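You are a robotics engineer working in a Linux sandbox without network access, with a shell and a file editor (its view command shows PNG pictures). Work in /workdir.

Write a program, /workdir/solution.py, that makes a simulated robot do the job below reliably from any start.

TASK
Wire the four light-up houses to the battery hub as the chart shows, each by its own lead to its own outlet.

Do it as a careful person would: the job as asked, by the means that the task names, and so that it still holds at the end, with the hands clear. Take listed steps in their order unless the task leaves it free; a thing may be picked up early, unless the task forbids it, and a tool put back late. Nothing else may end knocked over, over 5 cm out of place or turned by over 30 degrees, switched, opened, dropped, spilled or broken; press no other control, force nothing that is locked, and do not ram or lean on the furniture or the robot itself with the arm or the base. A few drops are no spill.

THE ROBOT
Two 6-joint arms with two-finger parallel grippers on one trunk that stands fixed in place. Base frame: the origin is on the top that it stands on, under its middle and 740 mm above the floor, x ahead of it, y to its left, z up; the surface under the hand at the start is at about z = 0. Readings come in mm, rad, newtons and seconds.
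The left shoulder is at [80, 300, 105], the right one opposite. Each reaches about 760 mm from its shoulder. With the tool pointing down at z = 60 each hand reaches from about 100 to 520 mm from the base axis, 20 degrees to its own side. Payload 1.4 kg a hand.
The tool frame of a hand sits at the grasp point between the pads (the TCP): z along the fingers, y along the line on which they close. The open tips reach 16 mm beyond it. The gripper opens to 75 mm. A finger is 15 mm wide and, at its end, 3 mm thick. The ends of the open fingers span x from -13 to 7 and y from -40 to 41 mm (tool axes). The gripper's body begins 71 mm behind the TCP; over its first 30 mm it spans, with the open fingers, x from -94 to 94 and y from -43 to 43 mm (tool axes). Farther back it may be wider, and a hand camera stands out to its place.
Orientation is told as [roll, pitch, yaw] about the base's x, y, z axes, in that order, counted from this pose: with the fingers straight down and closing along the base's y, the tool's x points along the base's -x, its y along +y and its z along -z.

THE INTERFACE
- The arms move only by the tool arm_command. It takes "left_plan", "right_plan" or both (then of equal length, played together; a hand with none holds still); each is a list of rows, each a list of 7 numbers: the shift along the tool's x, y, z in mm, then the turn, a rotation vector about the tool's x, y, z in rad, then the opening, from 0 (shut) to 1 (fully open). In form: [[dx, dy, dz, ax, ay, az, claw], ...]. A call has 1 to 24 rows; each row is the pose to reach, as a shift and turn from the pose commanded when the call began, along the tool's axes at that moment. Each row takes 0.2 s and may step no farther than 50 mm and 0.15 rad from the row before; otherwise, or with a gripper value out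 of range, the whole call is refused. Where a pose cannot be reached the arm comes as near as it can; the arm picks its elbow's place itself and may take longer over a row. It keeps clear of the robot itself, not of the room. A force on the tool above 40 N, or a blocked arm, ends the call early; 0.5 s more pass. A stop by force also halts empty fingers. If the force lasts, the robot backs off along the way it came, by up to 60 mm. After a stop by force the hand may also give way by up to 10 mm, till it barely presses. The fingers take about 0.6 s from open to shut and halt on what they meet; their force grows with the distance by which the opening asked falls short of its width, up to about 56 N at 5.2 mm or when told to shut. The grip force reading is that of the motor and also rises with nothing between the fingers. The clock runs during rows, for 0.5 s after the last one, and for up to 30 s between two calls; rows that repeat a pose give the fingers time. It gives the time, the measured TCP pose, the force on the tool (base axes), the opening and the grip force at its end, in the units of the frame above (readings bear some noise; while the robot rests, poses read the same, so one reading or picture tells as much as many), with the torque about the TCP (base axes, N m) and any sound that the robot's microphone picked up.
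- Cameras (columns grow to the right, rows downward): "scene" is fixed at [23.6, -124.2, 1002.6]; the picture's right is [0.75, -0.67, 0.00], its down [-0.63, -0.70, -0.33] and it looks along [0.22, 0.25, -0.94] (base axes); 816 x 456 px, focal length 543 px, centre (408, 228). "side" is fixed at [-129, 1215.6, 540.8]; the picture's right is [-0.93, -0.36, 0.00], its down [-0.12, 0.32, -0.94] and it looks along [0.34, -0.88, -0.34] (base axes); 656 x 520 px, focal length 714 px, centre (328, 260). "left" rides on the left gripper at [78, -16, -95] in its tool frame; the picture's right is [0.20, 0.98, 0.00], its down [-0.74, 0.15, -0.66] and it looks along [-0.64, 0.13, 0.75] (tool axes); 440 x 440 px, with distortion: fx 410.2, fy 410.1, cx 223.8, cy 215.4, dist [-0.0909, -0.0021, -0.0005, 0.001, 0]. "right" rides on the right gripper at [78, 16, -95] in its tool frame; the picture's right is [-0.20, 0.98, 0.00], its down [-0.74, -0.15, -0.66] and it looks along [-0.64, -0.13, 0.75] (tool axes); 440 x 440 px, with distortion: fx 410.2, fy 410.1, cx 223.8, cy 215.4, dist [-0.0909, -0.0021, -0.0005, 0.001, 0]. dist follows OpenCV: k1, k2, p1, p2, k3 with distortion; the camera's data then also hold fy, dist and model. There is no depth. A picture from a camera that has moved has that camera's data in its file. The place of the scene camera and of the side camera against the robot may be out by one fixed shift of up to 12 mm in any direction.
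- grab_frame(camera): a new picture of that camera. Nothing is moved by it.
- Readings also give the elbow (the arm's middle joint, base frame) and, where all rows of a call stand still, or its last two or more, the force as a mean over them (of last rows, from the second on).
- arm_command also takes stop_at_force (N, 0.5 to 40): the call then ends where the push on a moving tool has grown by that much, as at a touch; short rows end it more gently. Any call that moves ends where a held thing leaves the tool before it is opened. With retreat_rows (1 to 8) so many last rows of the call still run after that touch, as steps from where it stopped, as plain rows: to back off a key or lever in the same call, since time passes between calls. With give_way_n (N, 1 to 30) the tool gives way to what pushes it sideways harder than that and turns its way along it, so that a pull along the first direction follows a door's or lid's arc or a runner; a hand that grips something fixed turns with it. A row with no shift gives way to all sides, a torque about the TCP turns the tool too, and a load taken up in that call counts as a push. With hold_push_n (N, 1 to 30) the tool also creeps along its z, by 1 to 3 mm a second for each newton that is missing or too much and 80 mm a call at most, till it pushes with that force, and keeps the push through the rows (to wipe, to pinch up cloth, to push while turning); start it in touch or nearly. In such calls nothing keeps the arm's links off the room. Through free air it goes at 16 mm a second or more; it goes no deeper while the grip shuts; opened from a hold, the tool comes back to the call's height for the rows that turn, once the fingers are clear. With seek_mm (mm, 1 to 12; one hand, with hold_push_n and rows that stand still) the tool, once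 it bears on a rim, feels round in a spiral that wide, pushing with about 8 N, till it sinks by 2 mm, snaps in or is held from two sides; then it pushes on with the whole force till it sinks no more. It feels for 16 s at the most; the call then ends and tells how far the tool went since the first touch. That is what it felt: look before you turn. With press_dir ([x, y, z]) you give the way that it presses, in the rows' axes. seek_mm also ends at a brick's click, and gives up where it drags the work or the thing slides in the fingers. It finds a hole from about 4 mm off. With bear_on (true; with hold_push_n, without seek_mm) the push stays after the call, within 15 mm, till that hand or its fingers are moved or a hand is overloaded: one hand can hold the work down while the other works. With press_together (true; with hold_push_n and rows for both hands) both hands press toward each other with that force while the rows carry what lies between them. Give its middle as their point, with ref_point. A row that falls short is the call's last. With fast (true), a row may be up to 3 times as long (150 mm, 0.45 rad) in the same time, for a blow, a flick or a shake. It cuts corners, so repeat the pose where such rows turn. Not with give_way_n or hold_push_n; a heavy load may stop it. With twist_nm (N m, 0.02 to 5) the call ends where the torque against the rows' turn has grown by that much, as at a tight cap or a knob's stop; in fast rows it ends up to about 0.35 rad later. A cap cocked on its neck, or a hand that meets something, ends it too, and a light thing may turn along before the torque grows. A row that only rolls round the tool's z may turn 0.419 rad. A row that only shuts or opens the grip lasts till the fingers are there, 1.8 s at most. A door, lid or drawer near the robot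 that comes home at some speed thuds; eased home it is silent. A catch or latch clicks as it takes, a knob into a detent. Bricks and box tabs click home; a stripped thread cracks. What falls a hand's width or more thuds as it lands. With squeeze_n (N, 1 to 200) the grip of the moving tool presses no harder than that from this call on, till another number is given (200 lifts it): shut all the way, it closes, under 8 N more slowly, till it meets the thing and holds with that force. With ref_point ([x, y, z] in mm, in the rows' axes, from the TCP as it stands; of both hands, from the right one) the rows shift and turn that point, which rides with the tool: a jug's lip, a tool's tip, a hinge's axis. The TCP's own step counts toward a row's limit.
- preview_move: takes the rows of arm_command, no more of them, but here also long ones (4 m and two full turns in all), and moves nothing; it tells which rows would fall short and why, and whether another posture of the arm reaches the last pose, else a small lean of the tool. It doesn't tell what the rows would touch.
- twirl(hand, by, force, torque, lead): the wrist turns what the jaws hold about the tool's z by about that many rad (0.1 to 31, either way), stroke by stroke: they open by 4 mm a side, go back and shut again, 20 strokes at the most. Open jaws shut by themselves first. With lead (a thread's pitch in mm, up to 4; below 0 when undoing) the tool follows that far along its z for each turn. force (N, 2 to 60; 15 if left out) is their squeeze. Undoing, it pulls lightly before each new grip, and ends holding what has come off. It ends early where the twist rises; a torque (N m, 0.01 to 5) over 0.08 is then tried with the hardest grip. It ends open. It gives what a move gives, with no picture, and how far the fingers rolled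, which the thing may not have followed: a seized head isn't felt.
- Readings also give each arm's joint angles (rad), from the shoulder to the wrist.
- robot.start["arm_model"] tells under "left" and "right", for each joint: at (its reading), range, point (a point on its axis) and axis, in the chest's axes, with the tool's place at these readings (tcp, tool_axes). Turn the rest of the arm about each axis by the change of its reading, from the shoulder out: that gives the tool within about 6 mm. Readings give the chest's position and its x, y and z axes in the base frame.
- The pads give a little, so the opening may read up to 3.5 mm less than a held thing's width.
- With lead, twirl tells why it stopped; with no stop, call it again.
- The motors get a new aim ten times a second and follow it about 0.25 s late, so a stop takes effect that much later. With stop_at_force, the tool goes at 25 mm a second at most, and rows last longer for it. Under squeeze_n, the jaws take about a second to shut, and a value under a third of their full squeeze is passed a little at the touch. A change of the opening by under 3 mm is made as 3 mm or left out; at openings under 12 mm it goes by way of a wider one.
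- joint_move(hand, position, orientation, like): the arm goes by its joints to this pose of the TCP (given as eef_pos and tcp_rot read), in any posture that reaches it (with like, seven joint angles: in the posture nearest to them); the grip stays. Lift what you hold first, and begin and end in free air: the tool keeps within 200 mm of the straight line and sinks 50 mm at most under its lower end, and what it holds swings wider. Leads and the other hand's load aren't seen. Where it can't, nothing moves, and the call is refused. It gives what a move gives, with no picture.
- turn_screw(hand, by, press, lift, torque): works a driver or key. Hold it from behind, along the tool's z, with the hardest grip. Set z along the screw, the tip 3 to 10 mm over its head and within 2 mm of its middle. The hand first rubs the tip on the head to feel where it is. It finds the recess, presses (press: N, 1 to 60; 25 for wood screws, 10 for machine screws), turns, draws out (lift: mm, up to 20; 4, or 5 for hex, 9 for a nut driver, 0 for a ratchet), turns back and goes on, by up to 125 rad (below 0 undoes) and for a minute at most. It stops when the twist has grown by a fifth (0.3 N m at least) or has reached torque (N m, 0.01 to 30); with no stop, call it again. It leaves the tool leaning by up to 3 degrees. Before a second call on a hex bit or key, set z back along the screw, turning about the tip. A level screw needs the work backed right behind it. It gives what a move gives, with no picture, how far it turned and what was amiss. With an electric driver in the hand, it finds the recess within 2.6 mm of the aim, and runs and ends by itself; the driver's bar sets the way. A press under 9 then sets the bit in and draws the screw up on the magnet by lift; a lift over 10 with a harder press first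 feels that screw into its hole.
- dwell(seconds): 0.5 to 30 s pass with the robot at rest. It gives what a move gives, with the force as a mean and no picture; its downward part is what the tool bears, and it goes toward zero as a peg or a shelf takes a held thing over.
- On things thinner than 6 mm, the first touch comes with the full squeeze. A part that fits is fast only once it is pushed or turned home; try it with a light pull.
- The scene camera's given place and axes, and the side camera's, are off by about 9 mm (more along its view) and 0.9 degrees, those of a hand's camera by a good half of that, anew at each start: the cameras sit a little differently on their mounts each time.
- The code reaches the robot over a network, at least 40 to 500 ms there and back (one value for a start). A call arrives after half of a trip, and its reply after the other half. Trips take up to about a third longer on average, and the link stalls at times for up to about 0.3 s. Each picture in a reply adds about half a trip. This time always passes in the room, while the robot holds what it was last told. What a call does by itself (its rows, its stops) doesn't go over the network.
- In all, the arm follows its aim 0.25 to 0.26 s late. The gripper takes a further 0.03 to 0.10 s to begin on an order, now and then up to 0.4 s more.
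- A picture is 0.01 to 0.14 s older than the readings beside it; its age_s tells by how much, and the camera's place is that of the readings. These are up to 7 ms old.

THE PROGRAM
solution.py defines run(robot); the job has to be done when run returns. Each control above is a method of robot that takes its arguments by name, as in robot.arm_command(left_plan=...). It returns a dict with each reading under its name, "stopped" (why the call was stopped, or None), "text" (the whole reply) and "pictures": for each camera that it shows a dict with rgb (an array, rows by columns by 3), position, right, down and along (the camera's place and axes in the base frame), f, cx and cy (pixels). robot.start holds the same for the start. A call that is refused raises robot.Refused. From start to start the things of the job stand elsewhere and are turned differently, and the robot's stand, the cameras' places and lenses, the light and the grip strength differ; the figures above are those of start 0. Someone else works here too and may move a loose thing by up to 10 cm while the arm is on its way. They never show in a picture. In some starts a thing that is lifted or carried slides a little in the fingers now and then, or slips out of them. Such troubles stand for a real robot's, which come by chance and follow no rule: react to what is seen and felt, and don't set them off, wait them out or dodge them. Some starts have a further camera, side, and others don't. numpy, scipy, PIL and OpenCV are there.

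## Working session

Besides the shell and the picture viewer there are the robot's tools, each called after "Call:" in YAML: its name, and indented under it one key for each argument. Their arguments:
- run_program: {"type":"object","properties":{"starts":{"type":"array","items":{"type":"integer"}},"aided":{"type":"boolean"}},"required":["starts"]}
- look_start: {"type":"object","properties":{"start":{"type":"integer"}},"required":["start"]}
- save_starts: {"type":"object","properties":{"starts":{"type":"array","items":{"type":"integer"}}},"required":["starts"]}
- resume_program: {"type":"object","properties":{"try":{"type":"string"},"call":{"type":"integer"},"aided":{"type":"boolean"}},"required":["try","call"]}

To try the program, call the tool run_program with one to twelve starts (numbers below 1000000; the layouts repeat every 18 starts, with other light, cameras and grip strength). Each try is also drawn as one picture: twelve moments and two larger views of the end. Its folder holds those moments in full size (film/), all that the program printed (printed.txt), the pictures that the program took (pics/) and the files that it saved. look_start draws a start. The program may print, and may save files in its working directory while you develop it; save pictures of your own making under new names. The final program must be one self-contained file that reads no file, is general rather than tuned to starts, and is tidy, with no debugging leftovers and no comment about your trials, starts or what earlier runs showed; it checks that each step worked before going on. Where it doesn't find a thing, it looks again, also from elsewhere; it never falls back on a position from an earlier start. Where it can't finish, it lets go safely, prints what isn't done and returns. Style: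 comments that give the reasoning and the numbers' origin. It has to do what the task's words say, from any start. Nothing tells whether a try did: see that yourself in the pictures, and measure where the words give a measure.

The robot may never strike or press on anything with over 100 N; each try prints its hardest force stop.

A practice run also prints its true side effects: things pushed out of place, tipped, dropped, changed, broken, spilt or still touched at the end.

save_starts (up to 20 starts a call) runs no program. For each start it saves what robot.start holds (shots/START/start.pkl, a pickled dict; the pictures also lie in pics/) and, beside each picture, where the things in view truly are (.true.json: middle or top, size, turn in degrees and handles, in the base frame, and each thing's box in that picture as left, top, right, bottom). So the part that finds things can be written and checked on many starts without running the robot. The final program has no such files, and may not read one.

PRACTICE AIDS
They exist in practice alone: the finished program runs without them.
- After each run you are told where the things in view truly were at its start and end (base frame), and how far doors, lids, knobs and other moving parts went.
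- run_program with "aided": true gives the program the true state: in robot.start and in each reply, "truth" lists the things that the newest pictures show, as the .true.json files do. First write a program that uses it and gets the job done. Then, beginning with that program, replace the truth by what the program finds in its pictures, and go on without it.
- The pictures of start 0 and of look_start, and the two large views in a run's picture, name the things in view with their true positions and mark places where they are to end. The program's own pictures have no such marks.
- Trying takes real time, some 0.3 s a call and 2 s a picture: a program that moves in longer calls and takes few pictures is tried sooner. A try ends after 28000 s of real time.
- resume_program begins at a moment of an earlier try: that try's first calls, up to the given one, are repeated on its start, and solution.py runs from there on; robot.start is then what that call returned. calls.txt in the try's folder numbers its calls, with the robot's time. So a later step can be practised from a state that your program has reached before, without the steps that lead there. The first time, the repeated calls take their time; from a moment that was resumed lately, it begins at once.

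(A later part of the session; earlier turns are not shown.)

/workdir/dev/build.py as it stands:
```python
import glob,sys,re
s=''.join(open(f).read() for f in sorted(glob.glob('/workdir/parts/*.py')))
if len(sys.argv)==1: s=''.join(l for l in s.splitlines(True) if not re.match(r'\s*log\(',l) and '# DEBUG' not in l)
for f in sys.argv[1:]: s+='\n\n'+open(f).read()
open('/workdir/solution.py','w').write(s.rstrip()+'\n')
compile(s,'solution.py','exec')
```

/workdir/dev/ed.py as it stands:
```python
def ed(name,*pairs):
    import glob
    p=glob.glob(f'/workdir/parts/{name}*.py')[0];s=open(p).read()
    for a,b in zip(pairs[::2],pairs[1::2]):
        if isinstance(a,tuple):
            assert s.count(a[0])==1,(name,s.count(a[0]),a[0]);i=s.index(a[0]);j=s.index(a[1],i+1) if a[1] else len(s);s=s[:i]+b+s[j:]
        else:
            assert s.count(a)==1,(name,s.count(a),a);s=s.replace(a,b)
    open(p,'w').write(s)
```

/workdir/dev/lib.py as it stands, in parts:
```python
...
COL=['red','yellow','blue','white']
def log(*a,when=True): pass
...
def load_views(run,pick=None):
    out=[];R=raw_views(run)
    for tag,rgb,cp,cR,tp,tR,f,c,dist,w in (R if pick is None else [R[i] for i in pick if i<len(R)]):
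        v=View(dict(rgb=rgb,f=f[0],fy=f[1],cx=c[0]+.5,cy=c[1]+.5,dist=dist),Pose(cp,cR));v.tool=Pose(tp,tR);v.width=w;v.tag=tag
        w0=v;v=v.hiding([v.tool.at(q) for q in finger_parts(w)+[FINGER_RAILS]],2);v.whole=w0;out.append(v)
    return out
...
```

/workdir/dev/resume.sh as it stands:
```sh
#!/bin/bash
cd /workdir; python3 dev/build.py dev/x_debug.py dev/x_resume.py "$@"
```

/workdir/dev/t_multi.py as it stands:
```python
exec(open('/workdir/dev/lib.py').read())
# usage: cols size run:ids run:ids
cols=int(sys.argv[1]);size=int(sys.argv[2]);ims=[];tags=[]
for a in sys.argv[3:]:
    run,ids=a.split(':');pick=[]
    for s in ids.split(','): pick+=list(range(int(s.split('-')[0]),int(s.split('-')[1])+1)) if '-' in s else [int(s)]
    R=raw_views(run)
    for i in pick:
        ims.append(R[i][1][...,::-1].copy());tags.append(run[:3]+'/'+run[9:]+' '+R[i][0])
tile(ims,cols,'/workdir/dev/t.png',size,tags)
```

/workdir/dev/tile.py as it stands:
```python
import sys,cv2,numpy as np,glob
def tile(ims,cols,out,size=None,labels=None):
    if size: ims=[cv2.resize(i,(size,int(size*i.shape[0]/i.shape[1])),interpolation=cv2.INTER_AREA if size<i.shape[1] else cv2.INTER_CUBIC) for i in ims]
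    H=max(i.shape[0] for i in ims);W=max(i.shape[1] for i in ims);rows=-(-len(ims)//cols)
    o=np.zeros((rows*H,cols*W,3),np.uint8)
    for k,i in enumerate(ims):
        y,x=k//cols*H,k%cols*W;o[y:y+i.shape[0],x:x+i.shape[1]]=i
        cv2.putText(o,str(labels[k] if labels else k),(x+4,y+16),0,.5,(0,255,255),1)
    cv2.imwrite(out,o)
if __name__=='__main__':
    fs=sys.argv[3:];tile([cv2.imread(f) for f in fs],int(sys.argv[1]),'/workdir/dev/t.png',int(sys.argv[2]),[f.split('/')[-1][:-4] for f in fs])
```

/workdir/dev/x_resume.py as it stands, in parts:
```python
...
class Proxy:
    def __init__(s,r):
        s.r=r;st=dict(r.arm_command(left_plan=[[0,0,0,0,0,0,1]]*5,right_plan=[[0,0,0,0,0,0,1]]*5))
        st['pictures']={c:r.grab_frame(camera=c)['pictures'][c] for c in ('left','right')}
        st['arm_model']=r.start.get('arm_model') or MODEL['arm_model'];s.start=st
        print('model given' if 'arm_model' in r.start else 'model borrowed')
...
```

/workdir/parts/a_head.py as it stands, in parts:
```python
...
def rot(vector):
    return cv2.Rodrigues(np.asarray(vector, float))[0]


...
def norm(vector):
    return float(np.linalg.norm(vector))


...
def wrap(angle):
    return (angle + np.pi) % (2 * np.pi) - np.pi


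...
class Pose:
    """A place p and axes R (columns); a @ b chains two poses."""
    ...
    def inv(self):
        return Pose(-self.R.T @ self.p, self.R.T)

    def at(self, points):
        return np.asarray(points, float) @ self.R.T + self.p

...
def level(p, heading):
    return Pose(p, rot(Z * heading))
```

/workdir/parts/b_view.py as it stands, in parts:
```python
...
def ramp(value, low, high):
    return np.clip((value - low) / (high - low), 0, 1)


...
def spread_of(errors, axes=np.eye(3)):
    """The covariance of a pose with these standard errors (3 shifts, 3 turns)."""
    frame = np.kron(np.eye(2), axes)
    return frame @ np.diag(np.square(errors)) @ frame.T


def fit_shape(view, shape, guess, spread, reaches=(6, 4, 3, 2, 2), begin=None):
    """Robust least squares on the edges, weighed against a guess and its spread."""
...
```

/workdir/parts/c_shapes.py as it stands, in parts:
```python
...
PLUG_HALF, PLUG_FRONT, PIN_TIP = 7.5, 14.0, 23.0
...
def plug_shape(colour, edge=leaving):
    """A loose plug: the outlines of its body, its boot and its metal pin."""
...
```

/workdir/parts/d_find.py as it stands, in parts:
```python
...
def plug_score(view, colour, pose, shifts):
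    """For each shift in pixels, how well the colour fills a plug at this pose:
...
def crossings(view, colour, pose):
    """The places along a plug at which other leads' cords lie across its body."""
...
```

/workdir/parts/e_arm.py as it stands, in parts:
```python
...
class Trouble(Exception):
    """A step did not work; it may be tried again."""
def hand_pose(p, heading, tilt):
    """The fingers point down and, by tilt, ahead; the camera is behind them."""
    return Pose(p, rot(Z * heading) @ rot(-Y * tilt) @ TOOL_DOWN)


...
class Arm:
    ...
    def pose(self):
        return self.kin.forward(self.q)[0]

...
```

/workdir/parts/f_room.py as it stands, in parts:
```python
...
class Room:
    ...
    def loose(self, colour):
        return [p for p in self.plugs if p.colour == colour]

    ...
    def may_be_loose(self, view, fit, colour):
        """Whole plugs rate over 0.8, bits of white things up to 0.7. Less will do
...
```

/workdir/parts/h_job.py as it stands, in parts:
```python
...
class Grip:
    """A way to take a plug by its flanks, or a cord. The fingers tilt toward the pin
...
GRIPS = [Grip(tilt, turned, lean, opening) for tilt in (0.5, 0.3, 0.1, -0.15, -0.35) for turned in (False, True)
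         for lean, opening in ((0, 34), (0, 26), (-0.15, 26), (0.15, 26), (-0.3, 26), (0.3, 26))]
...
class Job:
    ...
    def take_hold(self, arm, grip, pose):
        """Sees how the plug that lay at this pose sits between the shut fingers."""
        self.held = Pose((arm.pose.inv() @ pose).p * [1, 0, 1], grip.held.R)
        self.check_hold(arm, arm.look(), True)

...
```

View /workdir/dev/t.png

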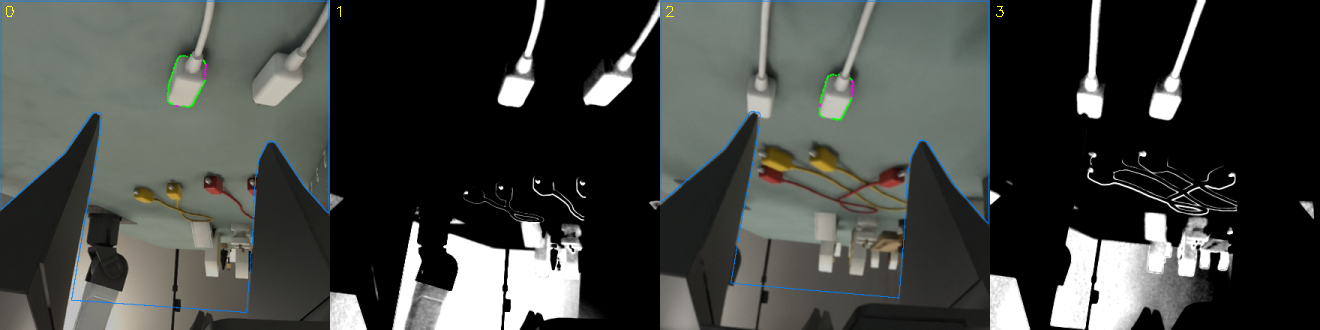

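```bash
cd /workdir && cp parts/d_find.py /tmp/d_old.py && python3 - <<'EOF'
import sys;sys.path.insert(0,'/workdir/dev')
from ed import ed
ed('d',
"""def find_plugs(view, colour):
    \"\"\"The plugs of this colour that lie on the table, as fits.\"\"\"""",
"""def find_plugs(view, colour, known=()):
    \"\"\"The plugs of this colour that lie on the table, as fits; known are poses to try as well.\"\"\"""",
"""        best = max((fit_rolled(view, colour, pose) for _, pose in tries[:4]), key=lambda fit: fit.rating)
""",
"""        begins = [pose for _, pose in tries[:4]] + [pose for pose in known if norm(pose.p - place) < 25]
        best = max((fit_lying(view, colour, pose) for pose in begins), key=lambda fit: fit.rating)
""",
("def fit_rolled(view, colour, guess, roll=0.0):","def crossings("),
'''def fit_lying(view, colour, guess, roll=0.0, pitch=0.0):
    """A plug that lies on the table, or on a cord, about at this pose, rolled and pitched so far."""
    scale = view.scale(guess.p)
    reach = max(3, round(2.5 * scale))
    flat = level([*guess.p[:2], PLUG_HALF + 3 * roll + 9 * pitch], guess.heading)
    tipped = Pose(R=rot(Y * pitch) @ rot(X * roll))
    doubt = spread_of([12, 12, 4, 0.05 + 0.25 * roll + 0.4 * pitch, 0.05 + 0.15 * pitch, 0.2], flat.R)
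    fit = fit_shape(view, plug_shape(colour), flat @ tipped, doubt, (reach, reach, 3, 2, 2), guess @ tipped)
    if scale > 2:       # from close by, glossy faces show their true edges beyond the colour
        fit = fit_shape(view, plug_shape(colour, bounding), flat @ tipped, doubt, (3, 2, 2), fit.pose)
    fit.rating = (fit.support + plug_score(view, colour, fit.pose, np.zeros((1, 2)))[0]) / 2
    return fit


def unrolled(pose):
    """The pads will roll a plug square, so its roll does not count; nor does a pitch within the fits' error."""
    pitch = -np.arcsin(pose.R[2, 0])
    return level(pose.p, pose.heading) @ Pose(R=rot(Y * pitch * ramp(abs(pitch), 0.04, 0.1)))


def fit_plug(view, colour, guess):
    """Mostly a plug lies flat, but a twisted cord may hold it up on an edge, or nose down."""
    fit = fit_lying(view, colour, guess)
    if 0.35 < fit.rating < 0.9:
        tipped = max((fit_lying(view, colour, level(guess.p, guess.heading), roll, pitch)
                      for roll, pitch in ((np.pi / 4, 0), (0, 0.45), (np.pi / 4, 0.45))), key=lambda f: f.rating)
        if tipped.rating > max(0.8, fit.rating + 0.08):
            tipped.pose = unrolled(tipped.pose)
            return tipped
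    return fit


''')
ed('f',
"""            found = [f for f in find_plugs(view, colour) if self.may_be_loose(view, f, colour)] if wanted else []
            found = sorted(found, key=lambda fit: -fit.rating)[:wanted]
            old, new = self.loose(colour), []
""",
"""            old, new = self.loose(colour), []
            found = find_plugs(view, colour, [p.pose for p in old]) if wanted else []
            found = sorted((f for f in found if self.may_be_loose(view, f, colour)), key=lambda f: -f.rating)[:wanted]
""",
"known = any(norm(p.pose.p - place) < 10 for","known = any(norm(p.pose.p - place) < 15 for")
ed('h',
"""            # It lies level, unless one end rests on a cord.
            pitch = -np.arcsin(fit.pose.R[2, 0])
            return level(fit.pose.p, fit.pose.heading) @ Pose(R=rot(Y * pitch * ramp(abs(pitch), 0.04, 0.1)))
""","""            return unrolled(fit.pose)
""")
EOF
cat > dev/t_miss.py <<'EOF'
exec(open('/workdir/dev/lib.py').read())
ims=[]
for run,ids,c in [('036_start70',[17,33,35,50,52,53,54,56,57,59,63,82,97,102,110],'blue'),('033_start70',[203,205],'blue'),('031_start56',[161],'white')]:
  for i,v in zip(ids,load_views(run,ids)):
    F=[f for f in find_plugs(v,c) if f.pose.p[0]<380]
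    print(run,i,[(g.pose.p.round(),round(np.degrees(g.pose.heading)),round(float(-np.arcsin(g.pose.R[2,0])),2),round(float(g.rating),2),g.count) for g in F])
EOF
python3 dev/t_miss.py
```

```text
036_start70 17 [(array([182., 149.,  20.]), 114, 0.02, 0.51, 58)]
036_start70 33 []
036_start70 35 []
036_start70 50 [(array([191., 114.,  16.]), 95, 0.54, 0.86, 56)]
036_start70 52 [(array([192., 114.,  18.]), 101, 0.53, 0.83, 56)]
036_start70 53 [(array([194., 112.,  13.]), 94, 0.51, 0.96, 47)]
036_start70 54 [(array([191., 111.,  16.]), 94, 0.54, 0.88, 64)]
036_start70 56 [(array([188., 117.,   8.]), 105, 0.09, 0.61, 61)]
036_start70 57 [(array([191., 114.,  17.]), 94, 0.53, 0.85, 58)]
036_start70 59 [(array([192., 113.,  17.]), 94, 0.52, 0.86, 61)]
036_start70 63 [(array([192., 115.,  12.]), -83, -0.17, 0.61, 65)]
036_start70 82 [(array([210.,  54.,  18.]), 98, 0.69, 0.86, 70)]
036_start70 97 [(array([219.,  42.,  12.]), 122, -0.0, 0.96, 63)]
036_start70 102 [(array([219.,  42.,  13.]), 121, -0.0, 0.92, 78)]
036_start70 110 [(array([213.,  42.,  15.]), 123, 0.17, 0.93, 74)]
033_start70 203 [(array([176., 133.,  19.]), 128, 0.56, 0.87, 55)]
033_start70 205 [(array([163., 142.,  10.]), 163, 0.11, 0.62, 58)]
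031_start56 161 []
```

```bash
cd /workdir && python3 - <<'EOF'
import sys;sys.path.insert(0,'/workdir/dev')
from ed import ed
ed('d',"PLUG_HALF + 3 * roll + 9 * pitch]","PLUG_HALF + 3 * roll + 12 * pitch]","((np.pi / 4, 0), (0, 0.45), (np.pi / 4, 0.45))","((np.pi / 4, 0), (0, 0.5), (np.pi / 4, 0.5))")
EOF
cat > dev/t_reg.py <<'EOF'
exec(open('/workdir/dev/lib.py').read())
O=dict(globals());exec(open('/tmp/d_old.py').read(),O)
n=0;tn=to=0
for run in sys.argv[1:]:
    L=open(f'/workdir/runs/{run}/log.txt').read().splitlines()
    ids=sorted({int(l.split()[1][1:]) for l in L if ' note ' in l})
    for i,v in zip(ids,load_views(run,ids)):
        for c in COL:
            ok=lambda F:[f for f in F if f.pose.p[0]<400 and f.rating>(.72 if c=='white' else .6) and f.count>30]
            t=time.time();A=ok(O['find_plugs'](v,c));to+=time.time()-t;t=time.time();B=ok(find_plugs(v,c));tn+=time.time()-t;n+=len(A)
            sh=lambda F:[(g.pose.p.round(),round(np.degrees(g.pose.heading)),round(float(-np.arcsin(g.pose.R[2,0])),2),round(float(g.rating),2),g.count) for g in F]
            d=lambda F,G:[f for f in F if not any(norm(f.pose.p-g.pose.p)<4 and abs(wrap(f.pose.heading-g.pose.heading))<.3 and abs(f.pose.R[2,0]-g.pose.R[2,0])<.15 for g in G)]
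            if d(A,B) or d(B,A): print(run,i,c,'old',sh(d(A,B)),'new',sh(d(B,A)),flush=True)
print(n,'plugs',to,tn)
EOF
(OMP_NUM_THREADS=1 python3 dev/t_reg.py 033_start70 033_start71 033_start74 > /tmp/r1.txt &  OMP_NUM_THREADS=1 python3 dev/t_reg.py 033_start72 033_start76 033_start78 > /tmp/r2.txt; wait); cat /tmp/r1.txt /tmp/r2.txt | sed 's/array//g' | cut -c1-170
```

```text
033_start70 202 blue old [(([177., 129.,  20.]), 132, 0.01, 0.85, 118)] new [(([177., 130.,  20.]), 128, 0.66, 0.97, 98)]
033_start70 204 blue old [(([182., 135.,  11.]), 161, -0.05, 0.78, 80)] new [(([179., 132.,  18.]), 132, 0.63, 0.97, 62)]
033_start70 206 blue old [(([177., 136.,  14.]), 171, 0.01, 0.61, 79)] new [(([179., 133.,  16.]), 132, 0.63, 0.98, 40)]
033_start70 210 blue old [(([182., 129.,  13.]), 139, 0.09, 0.8, 106)] new [(([180., 130.,  17.]), 130, 0.67, 0.91, 114)]
033_start70 221 blue old [(([179., 145.,  16.]), 117, 0.0, 0.86, 106)] new [(([179., 145.,  17.]), 112, 0.61, 0.97, 85)]
033_start70 222 blue old [] new [(([176., 148.,  18.]), 114, 0.54, 0.87, 55)]
033_start70 225 blue old [] new [(([178., 146.,  19.]), 113, 0.62, 0.94, 65)]
033_start70 226 blue old [(([182., 156.,  25.]), 101, 0.23, 0.84, 66)] new [(([181., 142.,  18.]), 111, 0.64, 0.94, 81)]
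033_start70 229 blue old [] new [(([180., 147.,  17.]), 113, 0.62, 0.96, 39)]
268 plugs 109.45788931846619 146.83283257484436
033_start72 177 yellow old [(([256., 410.,  12.]), 178, -0.0, 0.82, 39)] new [(([255., 410.,  13.]), 168, 0.44, 0.82, 40)]
033_start72 178 yellow old [(([179., 137.,   7.]), 39, -0.0, 0.93, 73)] new [(([176., 140.,  14.]), 22, 0.47, 0.96, 59)]
378 plugs 183.53229188919067 242.14616417884827
```

```bash
cd /workdir && python3 - <<'EOF'
import sys;sys.path.insert(0,'/workdir/dev')
from ed import ed
ed('h',
("    def __init__(self, tilt, turned=False, lean=0.0, opening=34):","        self.facing = "),
"""    def __init__(self, tilt, turned=False, lean=0.0, opening=34, deeper=0):
        # The fingertips end by the body's middle, their lowest corner 3.6 mm over the table: above the cords.
        up = 16 * np.cos(tilt) + max(7 * np.sin(tilt), -3 * np.sin(tilt)) - 3.9 + 12 * abs(lean) - deeper
        hand = hand_pose([2 * np.cos(tilt) - 16 * np.sin(tilt) - 1.6, 0, up], 0, tilt)
""",
"Grip(grip.tilt, grip.turned, lean, 26) for","Grip(grip.tilt, grip.turned, lean, 26, 4) for",
"""            self.take_hold(arm, grip, arm.pose @ held)
""",
"""            self.take_hold(arm, grip, arm.pose @ held)
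            if self.held.inv().at([2, 0, 16])[2] > PLUG_HALF - 1.5:     # the fingertips' middle
                raise Trouble(f"the {plug.colour} plug is held by its upper edge only")
""",
"for _ in range(150):","for _ in range(250):",
"if setbacks > 24:","if setbacks > 50:")
EOF
python3 - <<'EOF'
exec(open('/workdir/dev/lib.py').read())
for g in (GRIPS[0],GRIPS[5],GRIPS[6],GRIPS[-1],GRIPS[48],Grip(.5,False,.45,26,4)): print(g.name,g.held.inv().at([2,0,16]).round(1))
EOF
bash dev/resume.sh; python3 dev/lint.py x; grep -n "gentle 19.8" -B12 runs/033_start77/log.txt | grep "CHOOSE"; awk '$2>395 && $2<402' runs/033_start77/calls.txt;  grep "CHOOSE" runs/032_start66/log.txt | awk '$1>800 && $1<960' | cut -c1-120; awk '$2>925 && $2<935' runs/032_start66/calls.txt
```

```text
tilt 0.5 turned False lean 0 open 34 [-1.6  0.  -1.5]
tilt 0.5 turned False lean 0.3 open 26 [-1.6  0.   2.1]
tilt 0.5 turned True lean 0 open 34 [ 1.6 -0.  -1.5]
tilt -0.35 turned True lean 0.3 open 26 [ 1.6 -0.   1.4]
tilt -0.35 turned False lean 0 open 34 [-1.6  0.  -2.2]
tilt 0.5 turned False lean 0.45 open 26 [-1.6  0.  -0.1]
attr never read set()
2244 lines; >120: 0 max 120
243 395.1 s arm_command
244 396.9 s arm_command
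245 396.9 s grab_frame
246 399.1 s arm_command
  870 v179 CHOOSE blue [191. -65.  12] -70 left tilt 0.5 turned False lean 0 open 34 None 4.5
  892 v184 CHOOSE blue [193. -63.  14] -69 right tilt 0.1 turned True lean 0 open 34 None 6.0
  933 v191 CHOOSE blue [191. -59.   4] -73 left tilt 0.1 turned False lean 0 open 34 None 6.9
511 925.2 s arm_command
512 927.4 s arm_command
513 929.3 s arm_command
514 933.4 s arm_command
515 933.8 s grab_frame
```

Call:
resume_program:
  try: "033_start70"
  call: 686

```text
start 70: the program ran to its end; ended at 1946 s after 499 calls; force stops 0; side effects: none; picture: runs/037_start70/film.png
truly, at the start (base frame, mm): yellow lead middle [290.0, -161.0, 3.0]; yellow plug middle [185.0, -57.0, 8.0], turned -122.0 degrees; yellow plug middle [230.0, -43.0, 8.0], turned -122.0 degrees; white lead middle [302.0, 275.0, 2.0]; white plug middle [316.0, 126.0, 8.0], turned -54.0 degrees; white plug middle [345.0, 163.0, 8.0], turned -63.0 degrees; red lead middle [287.0, -201.0, 4.0]; red plug middle [321.0, -59.0, 8.0], turned -104.0 degrees; red plug middle [358.0, -89.0, 8.0], turned -121.0 degrees; blue lead middle [229.0, 335.0, 2.0]; blue plug middle [213.0, 189.0, 8.0], turned -91.0 degrees; blue plug middle [256.0, 206.0, 8.0], turned -94.0 degrees; tall turned pedestal middle [405.0, -355.0, 36.0], turned 0.0 degrees; lamp post middle [490.0, -348.0, 41.0], turned 0.0 degrees; short turned pedestal middle [330.0, -365.0, 26.0], turned 0.0 degrees; gold deer middle [410.0, -442.0, 28.0], turned -95.0 degrees
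truly, at the end (base frame, mm): yellow lead middle [310.0, 242.0, 16.0]; yellow plug middle [410.0, 399.0, 32.0], turned -74.0 degrees; yellow plug middle [411.0, 61.0, 32.0], turned 61.0 degrees; white lead middle [331.0, 177.0, 19.0]; white plug middle [411.0, -20.0, 32.0], turned -167.0 degrees; white plug middle [411.0, 300.0, 32.0], turned 179.0 degrees; red lead middle [363.0, 43.0, 17.0]; red plug middle [411.0, -60.0, 32.0], turned -62.0 degrees; red plug middle [411.0, 200.0, 32.0], turned 2.0 degrees; blue lead middle [370.0, -43.0, 23.0]; blue plug middle [411.0, 20.0, 32.0], turned -128.0 degrees; blue plug middle [411.0, -209.0, 32.0], turned 88.0 degrees; checked village house middle [250.0, -532.0, 53.0], turned -91.0 degrees; gingham village house middle [322.0, -532.0, 53.0], turned -94.0 degrees; snow roof middle [252.0, -395.0, 24.0], turned -87.0 degrees; short turned pedestal middle [330.0, -442.0, 26.0], turned 0.0 degrees
model given
setback: the blue plug needs another grip
setback: the blue plug is held by its upper edge only
setback: the blue plug is no longer where it was
setback: a cord holds the right hand back
setback: the red plug is no longer where it was
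setback: a cord holds the left hand back
setback: another cord hangs on the red plug
setback: a cord holds the left hand back
setback: the red plug is held by its upper edge only
all eight plugs are home
```

```bash
cd /workdir && grep "CHOOSE\|gentle\|NOTE\|SETBACK\|pushed\| hold " runs/037_start70/log.txt | grep -v seed | cut -c1-140 | head -70
```

```text
 1256 v16  NOTE orders [('br', 0.0), ('rb', 0.4)]
 1256 v16  CHOOSE blue [183. 143.  16] 121 right tilt 0.5 turned False lean 0 open 34 its house 2.6
 1271 v17  SETBACK the blue plug needs another grip
 1271 v17  CHOOSE blue [183. 146.  16] 114 left tilt -0.15 turned True lean -0.3 open 26 None 7.7
 1303 v21     gentle 14.7
 1306 v22      hold [0.4  0.1 -2.4] [62.     4.1 -168.1] w 14.3 known 0.65 best 0.76 106
 1308 v23      hold [0.2  0.2 -2.3] [65.5    3.3 -166.8] w 14.3 known 0.83 best 0.85 107
 1324 v25  CHOOSE blue [175.  60.  14] 112 right tilt 0.5 turned False lean 0 open 26 its house 3.9
 1359 v32     gentle 18.5
 1379 v38  NOTE leaned tilt 0.5 turned False lean 0.45 open 26 15.7
 1382 v39      hold [0.7 -0.3 -8.4] [-8.7  1.3 -0.4] w 13.6 known 0.17 best 0.73 101
 1382 v39  SETBACK the blue plug is held by its upper edge only
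 1382 v40      hold [4.1  -1.  -10.2] [-10.7  -1.   -0.6] w 13.6 known 0.7 best 0.99 100
 1398 v42  CHOOSE blue [205.  -2.  12] 116 right tilt 0.5 turned False lean 0 open 26 its house 3.3
 1415 v49     gentle 19.6
 1425 v51  SETBACK the blue plug is no longer where it was
 1445 v55  CHOOSE cord blue end [259. 158.   3] at [315.  67.   3] to [320.  -80.    7.5] right tilt 0.3 turned False lean 0 open 17
 1464 v61  NOTE pinched 2.1
 1473 v61  SETBACK a cord holds the right hand back
 1488 v63  CHOOSE blue [207.   1.   8] 99 right tilt 0.5 turned False lean -0.3 open 26 its house 4.6
 1502 v67     gentle 14.3
 1505 v68      hold [0.7  0.  -3.4] [1.6 -0.  -0.7] w 14.0 known 0.19 best 0.81 94
 1508 v69      hold [0.8  0.  -3.5] [1.  -0.3 -0.2] w 14.0 known 1.0 best 1.0 92
 1517 v70      hold [1.1 -0.  -3.8] [0.2 0.2 0.1] w 14.0 known 0.94 best 0.94 92
 1537 v78     pushed 30
 1542 v80  NOTE orders [('r', 0.0)]
 1542 v80  CHOOSE red [277. 292.   8] 57 left tilt 0.5 turned False lean 0 open 34 outlet 4 2.6
 1552 v81  SETBACK the red plug is no longer where it was
 1552 v81  CHOOSE red [337. 232.   7] 28 left tilt 0.5 turned False lean 0 open 34 outlet 4 1.8
 1558 v82  NOTE cords [-6.  -5.  -4.  -3.  -2.  -1.   0.   1.  10. -15. -14. -13. -12. -11. -10.  -7.  -6.  -5.  -4.  -3.   8.   9.  10.  11
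 1581 v91     gentle 14.7
 1584 v92      hold [2.4  0.  -1. ] [0.2  0.6 -0.2] w 14.3 known 0.18 best 0.91 84
 1588 v93      hold [2.5  0.1 -0.9] [-0.6  0.8  0. ] w 14.3 known 0.95 best 0.94 83
 1593 v93  SETBACK a cord holds the left hand back
 1593 v94      hold [2.7  0.2 -1. ] [-0.5  0.9  0.2] w 14.3 known 0.99 best 0.99 84
 1612 v95  CHOOSE red [292. 285.   7] 57 left tilt 0.5 turned False lean -0.15 open 26 outlet 4 3.8
 1639 v103    gentle 15.7
 1642 v104     hold [-3.1  0.  -0.7] [-0.4  1.4  0.1] w 14.3 known 0.64 best 0.91 93
 1644 v105     hold [-2.8  0.1 -0.8] [-0.3  1.3  0.1] w 14.3 known 0.94 best 0.93 92
 1644 v105 NOTE hanging {'white'} 6
 1652 v106     hold [-2.5  0.2 -1. ] [-0.2  1.1  0.2] w 14.3 known 1.0 best 1.0 93
 1652 v106 SETBACK another cord hangs on the red plug
 1652 v107     hold [-2.4  0.2 -1. ] [-0.5  1.   0.3] w 14.3 known 0.98 best 0.98 93
 1664 v108 CHOOSE red [306. 300.   8] 57 left tilt 0.5 turned False lean 0 open 34 outlet 4 2.6
 1671 v109 NOTE cords [4.  5.  6.  7.  8.  9. 10. 11. -5. -4. -3. -2.  0.  1.  2.  3.  4.  5.  6.  7.  8.  9. 10. 11. 12. 13. 14. 15. 16. 17
 1692 v116    gentle 15.4
 1695 v117     hold [-0.8 -0.   0.6] [0.3  0.9 -0.2] w 14.3 known 0.8 best 0.88 86
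 1699 v118     hold [-0.4  0.   0.5] [0.6  0.8 -0.4] w 14.3 known 0.9 best 0.93 86
 1703 v118 SETBACK a cord holds the left hand back
 1703 v119     hold [-0.5  0.1  0.5] [0.1  0.7 -0. ] w 14.3 known 0.91 best 0.92 86
 1727 v121 CHOOSE cord red end [239. 277.   3] at [233. 229.   3] to [180.   80.    7.5] left tilt 0.3 turned False lean 0 open 17
 1747 v127 NOTE pinched 2.8
 1765 v128 CHOOSE red [202. 143.   5] 57 right tilt 0.5 turned False lean 0.3 open 26 outlet 4 4.1
 1793 v135    gentle 15.4
 1796 v136     hold [1.9  0.1 -9.1] [1.6 -0.3  0.1] w 13.6 known 0.11 best 0.98 99
 1796 v136 SETBACK the red plug is held by its upper edge only
 1796 v137     hold [2.   0.1 -9.2] [1.9 -0.4  0.2] w 13.6 known 0.97 best 0.97 99
 1813 v139 CHOOSE red [178.  35.  14] 86 right tilt 0.3 turned False lean 0.15 open 26 None 6.9
 1816 v140 NOTE cords [11. 12. 13] landing -5
 1830 v145    gentle 15.0
 1832 v146     hold [0.7 -0.2 -4.3] [-3.3 -12.   -0.5] w 14.0 known 0.35 best 0.98 100
 1836 v147     hold [1.  -0.3 -4.6] [-3.1 -12.7  -0.7] w 14.0 known 1.0 best 1.0 101
 1846 v149 CHOOSE red [199.  32.  17] 95 right tilt 0.5 turned False lean 0 open 26 outlet 4 3.1
 1850 v150 NOTE cords [11. 12] landing 0
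 1864 v155    gentle 14.3
 1868 v156     hold [0.3 -0.  -2. ] [0.9 0.4 0.1] w 14.0 known 0.52 best 0.99 92
 1871 v157     hold [0.5 -0.1 -2.2] [0.8 0.2 0.1] w 14.0 known 0.99 best 0.99 92
 1879 v158     hold [-0.2 -0.1 -2. ] [1.5  0.  -0.8] w 14.0 known 0.94 best 0.93 92
 1895 v163    pushed 30
 1928 v173     hold [0.4 -0.   1.4] [0.6 -2.   0.3] w 14.3 known 0.64 best 0.72 83
```

```bash
cd /workdir && python3 dev/t_multi.py 4 330 037_start70:32,33,38,39,49,50,51,52,134,135,136,146; sed -n '/ v30 /,/ v40 /p;/ v48 /,/ v52 /p;/ v133 /,/ v136 /p' runs/037_start70/log.txt | grep -v sight | cut -c1-110 | head -70
```

```text
 1353 v30       fit [174.4  60.6  13.4] 114 0.89 76
 1353 v30     down 0.0 0 miss [2.2  0.7 -0.7] [0.2 0.2 0.5]
 1354 v31       fit [174.6  60.2  13.4] 115 0.87 76
 1354 v31     down 0.0 0 miss [2.4  1.3 -0.7] [0.4 0.2 0.2]
 1356 v32       fit [174.   60.1  13.4] 114 0.91 75
 1356 v32     down 0.0 0 miss [2.7  0.4 -0.4] [0.1 0.  0.2]
 1359 v32     gentle 18.5
 1366 v33       fit [174.8  58.2  12.5] 114 0.96 72
 1366 v33     down 19 0 miss [4.6 -0.2  1.1] [-0.1 -0.3 -0.1]
 1368 v34       fit [174.8  58.5  13.6] 114 0.9 74
 1368 v34     down 19.0 0 miss [1.3 0.1 1. ] [0.1  0.2 -0.3]
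 1370 v35       fit [170.   55.1  13.6] 121 0.89 74
 1370 v35     down 0 0 miss [5.1 -2.2 -0.1] [-0.8 -0.5  4.2]
 1372 v36       fit [166.9  56.8  13. ] 122 0.85 64
 1372 v36     down 1.2 0 miss [6.4  1.6 -0.1] [-0.3  0.3  2. ]
 1374 v37       fit [167.5  55.4  13.4] 122 0.9 75
 1374 v37     down 1.2 0 miss [5.1  0.1 -0.4] [-0.1  0.6  1.1]
 1376 v38       fit [167.3  55.7  13.6] 122 0.93 75
 1376 v38     down 1.2 0 miss [3.1  0.4 -1.2] [-0.2  0.6  0.5]
 1379 v38  NOTE leaned tilt 0.5 turned False lean 0.45 open 26 15.7
 1382 v39      hold [0.7 -0.3 -8.4] [-8.7  1.3 -0.4] w 13.6 known 0.17 best 0.73 101
 1382 v39  SETBACK the blue plug is held by its upper edge only
 1382 v40      hold [4.1  -1.  -10.2] [-10.7  -1.   -0.6] w 13.6 known 0.7 best 0.99 100
 1411 v48       fit [202.9  -0.3  12.3] 118 0.83 73
 1411 v48     down 0.0 0 miss [3.7  1.2 -1.3] [0.2 0.2 0.6]
 1412 v49       fit [202.8  -0.2  12.3] 118 0.83 73
 1412 v49     down 0.0 0 miss [3.5  1.3 -1.3] [0.2 0.2 0.7]
 1415 v49     gentle 19.6
 1424 v50       fit [202.8  -2.1  11.8] 118 0.96 73
 1424 v50     down 19 0 miss [2.4 0.5 0.4] [-0.2  0.4 -0.2]
 1425 v51       fit [195.5   1.5   8.3] 128 0.38 72
 1425 v51  SETBACK the blue plug is no longer where it was
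 1434 v51    travel right 1 legs to [207. -28. 140] miss [-0.6 -0.2 -1.1]
 1434 v52   hunt blue [200.    0.    7.5] True
 1787 v133      fit [199.9 148.8  13.9] 56 0.82 69
 1787 v133    down 0.0 -10 miss [2.9 1.4 0.1] [0.3 -0.3 -0.4]
 1789 v134      fit [199.6 149.3  13. ] 57 0.94 74
 1789 v134    down 0 0 miss [2.6 -0.1 -2.3] [0.1 0.3 0.1]
 1790 v135      fit [198.4 146.8  14.7] 57 0.89 76
 1790 v135    down 0.0 0 miss [1.  -0.4 -0.6] [0.2  0.2 -0. ]
 1793 v135    gentle 15.4
 1796 v136     hold [1.9  0.1 -9.1] [1.6 -0.3  0.1] w 13.6 known 0.11 best 0.98 99
```

View /workdir/dev/t.png

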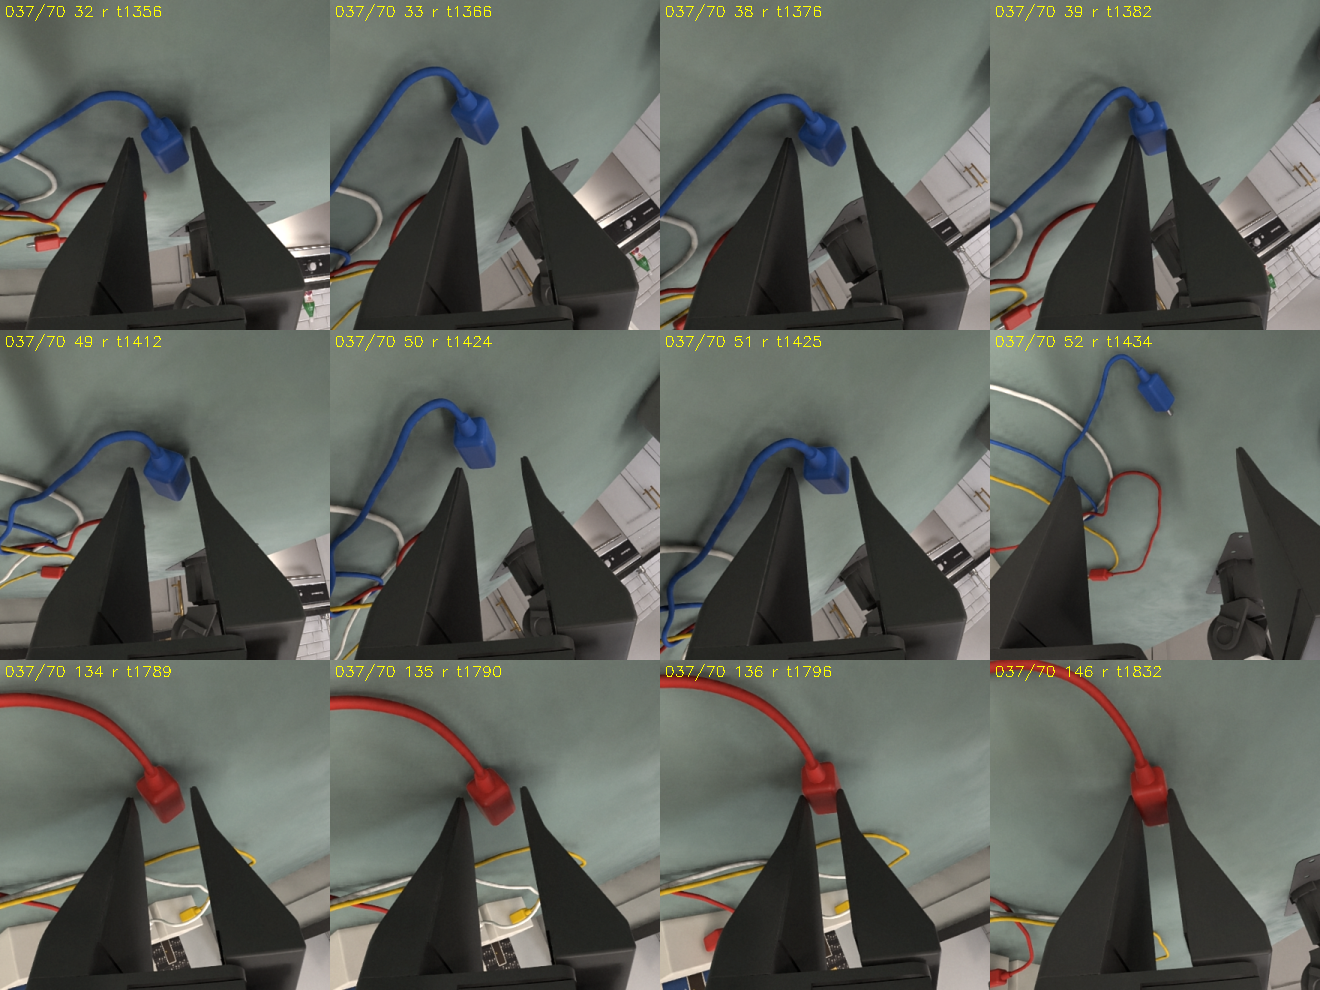

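```bash
cd /workdir && ls parts old && wc -l parts/*
```

```text
old:
parts_014
parts_016
parts_017
parts_025
parts_027
parts_027b
parts_028
parts_030
parts_031
parts_032
parts_033
sol_028.py
sol_030.py
sol_032.py

parts:
a_head.py
b_view.py
c_shapes.py
d_find.py
e_arm.py
f_room.py
g_survey.py
h_job.py
    90 parts/a_head.py
   304 parts/b_view.py
   191 parts/c_shapes.py
   212 parts/d_find.py
   288 parts/e_arm.py
   350 parts/f_room.py
   156 parts/g_survey.py
   689 parts/h_job.py
  2280 total
```

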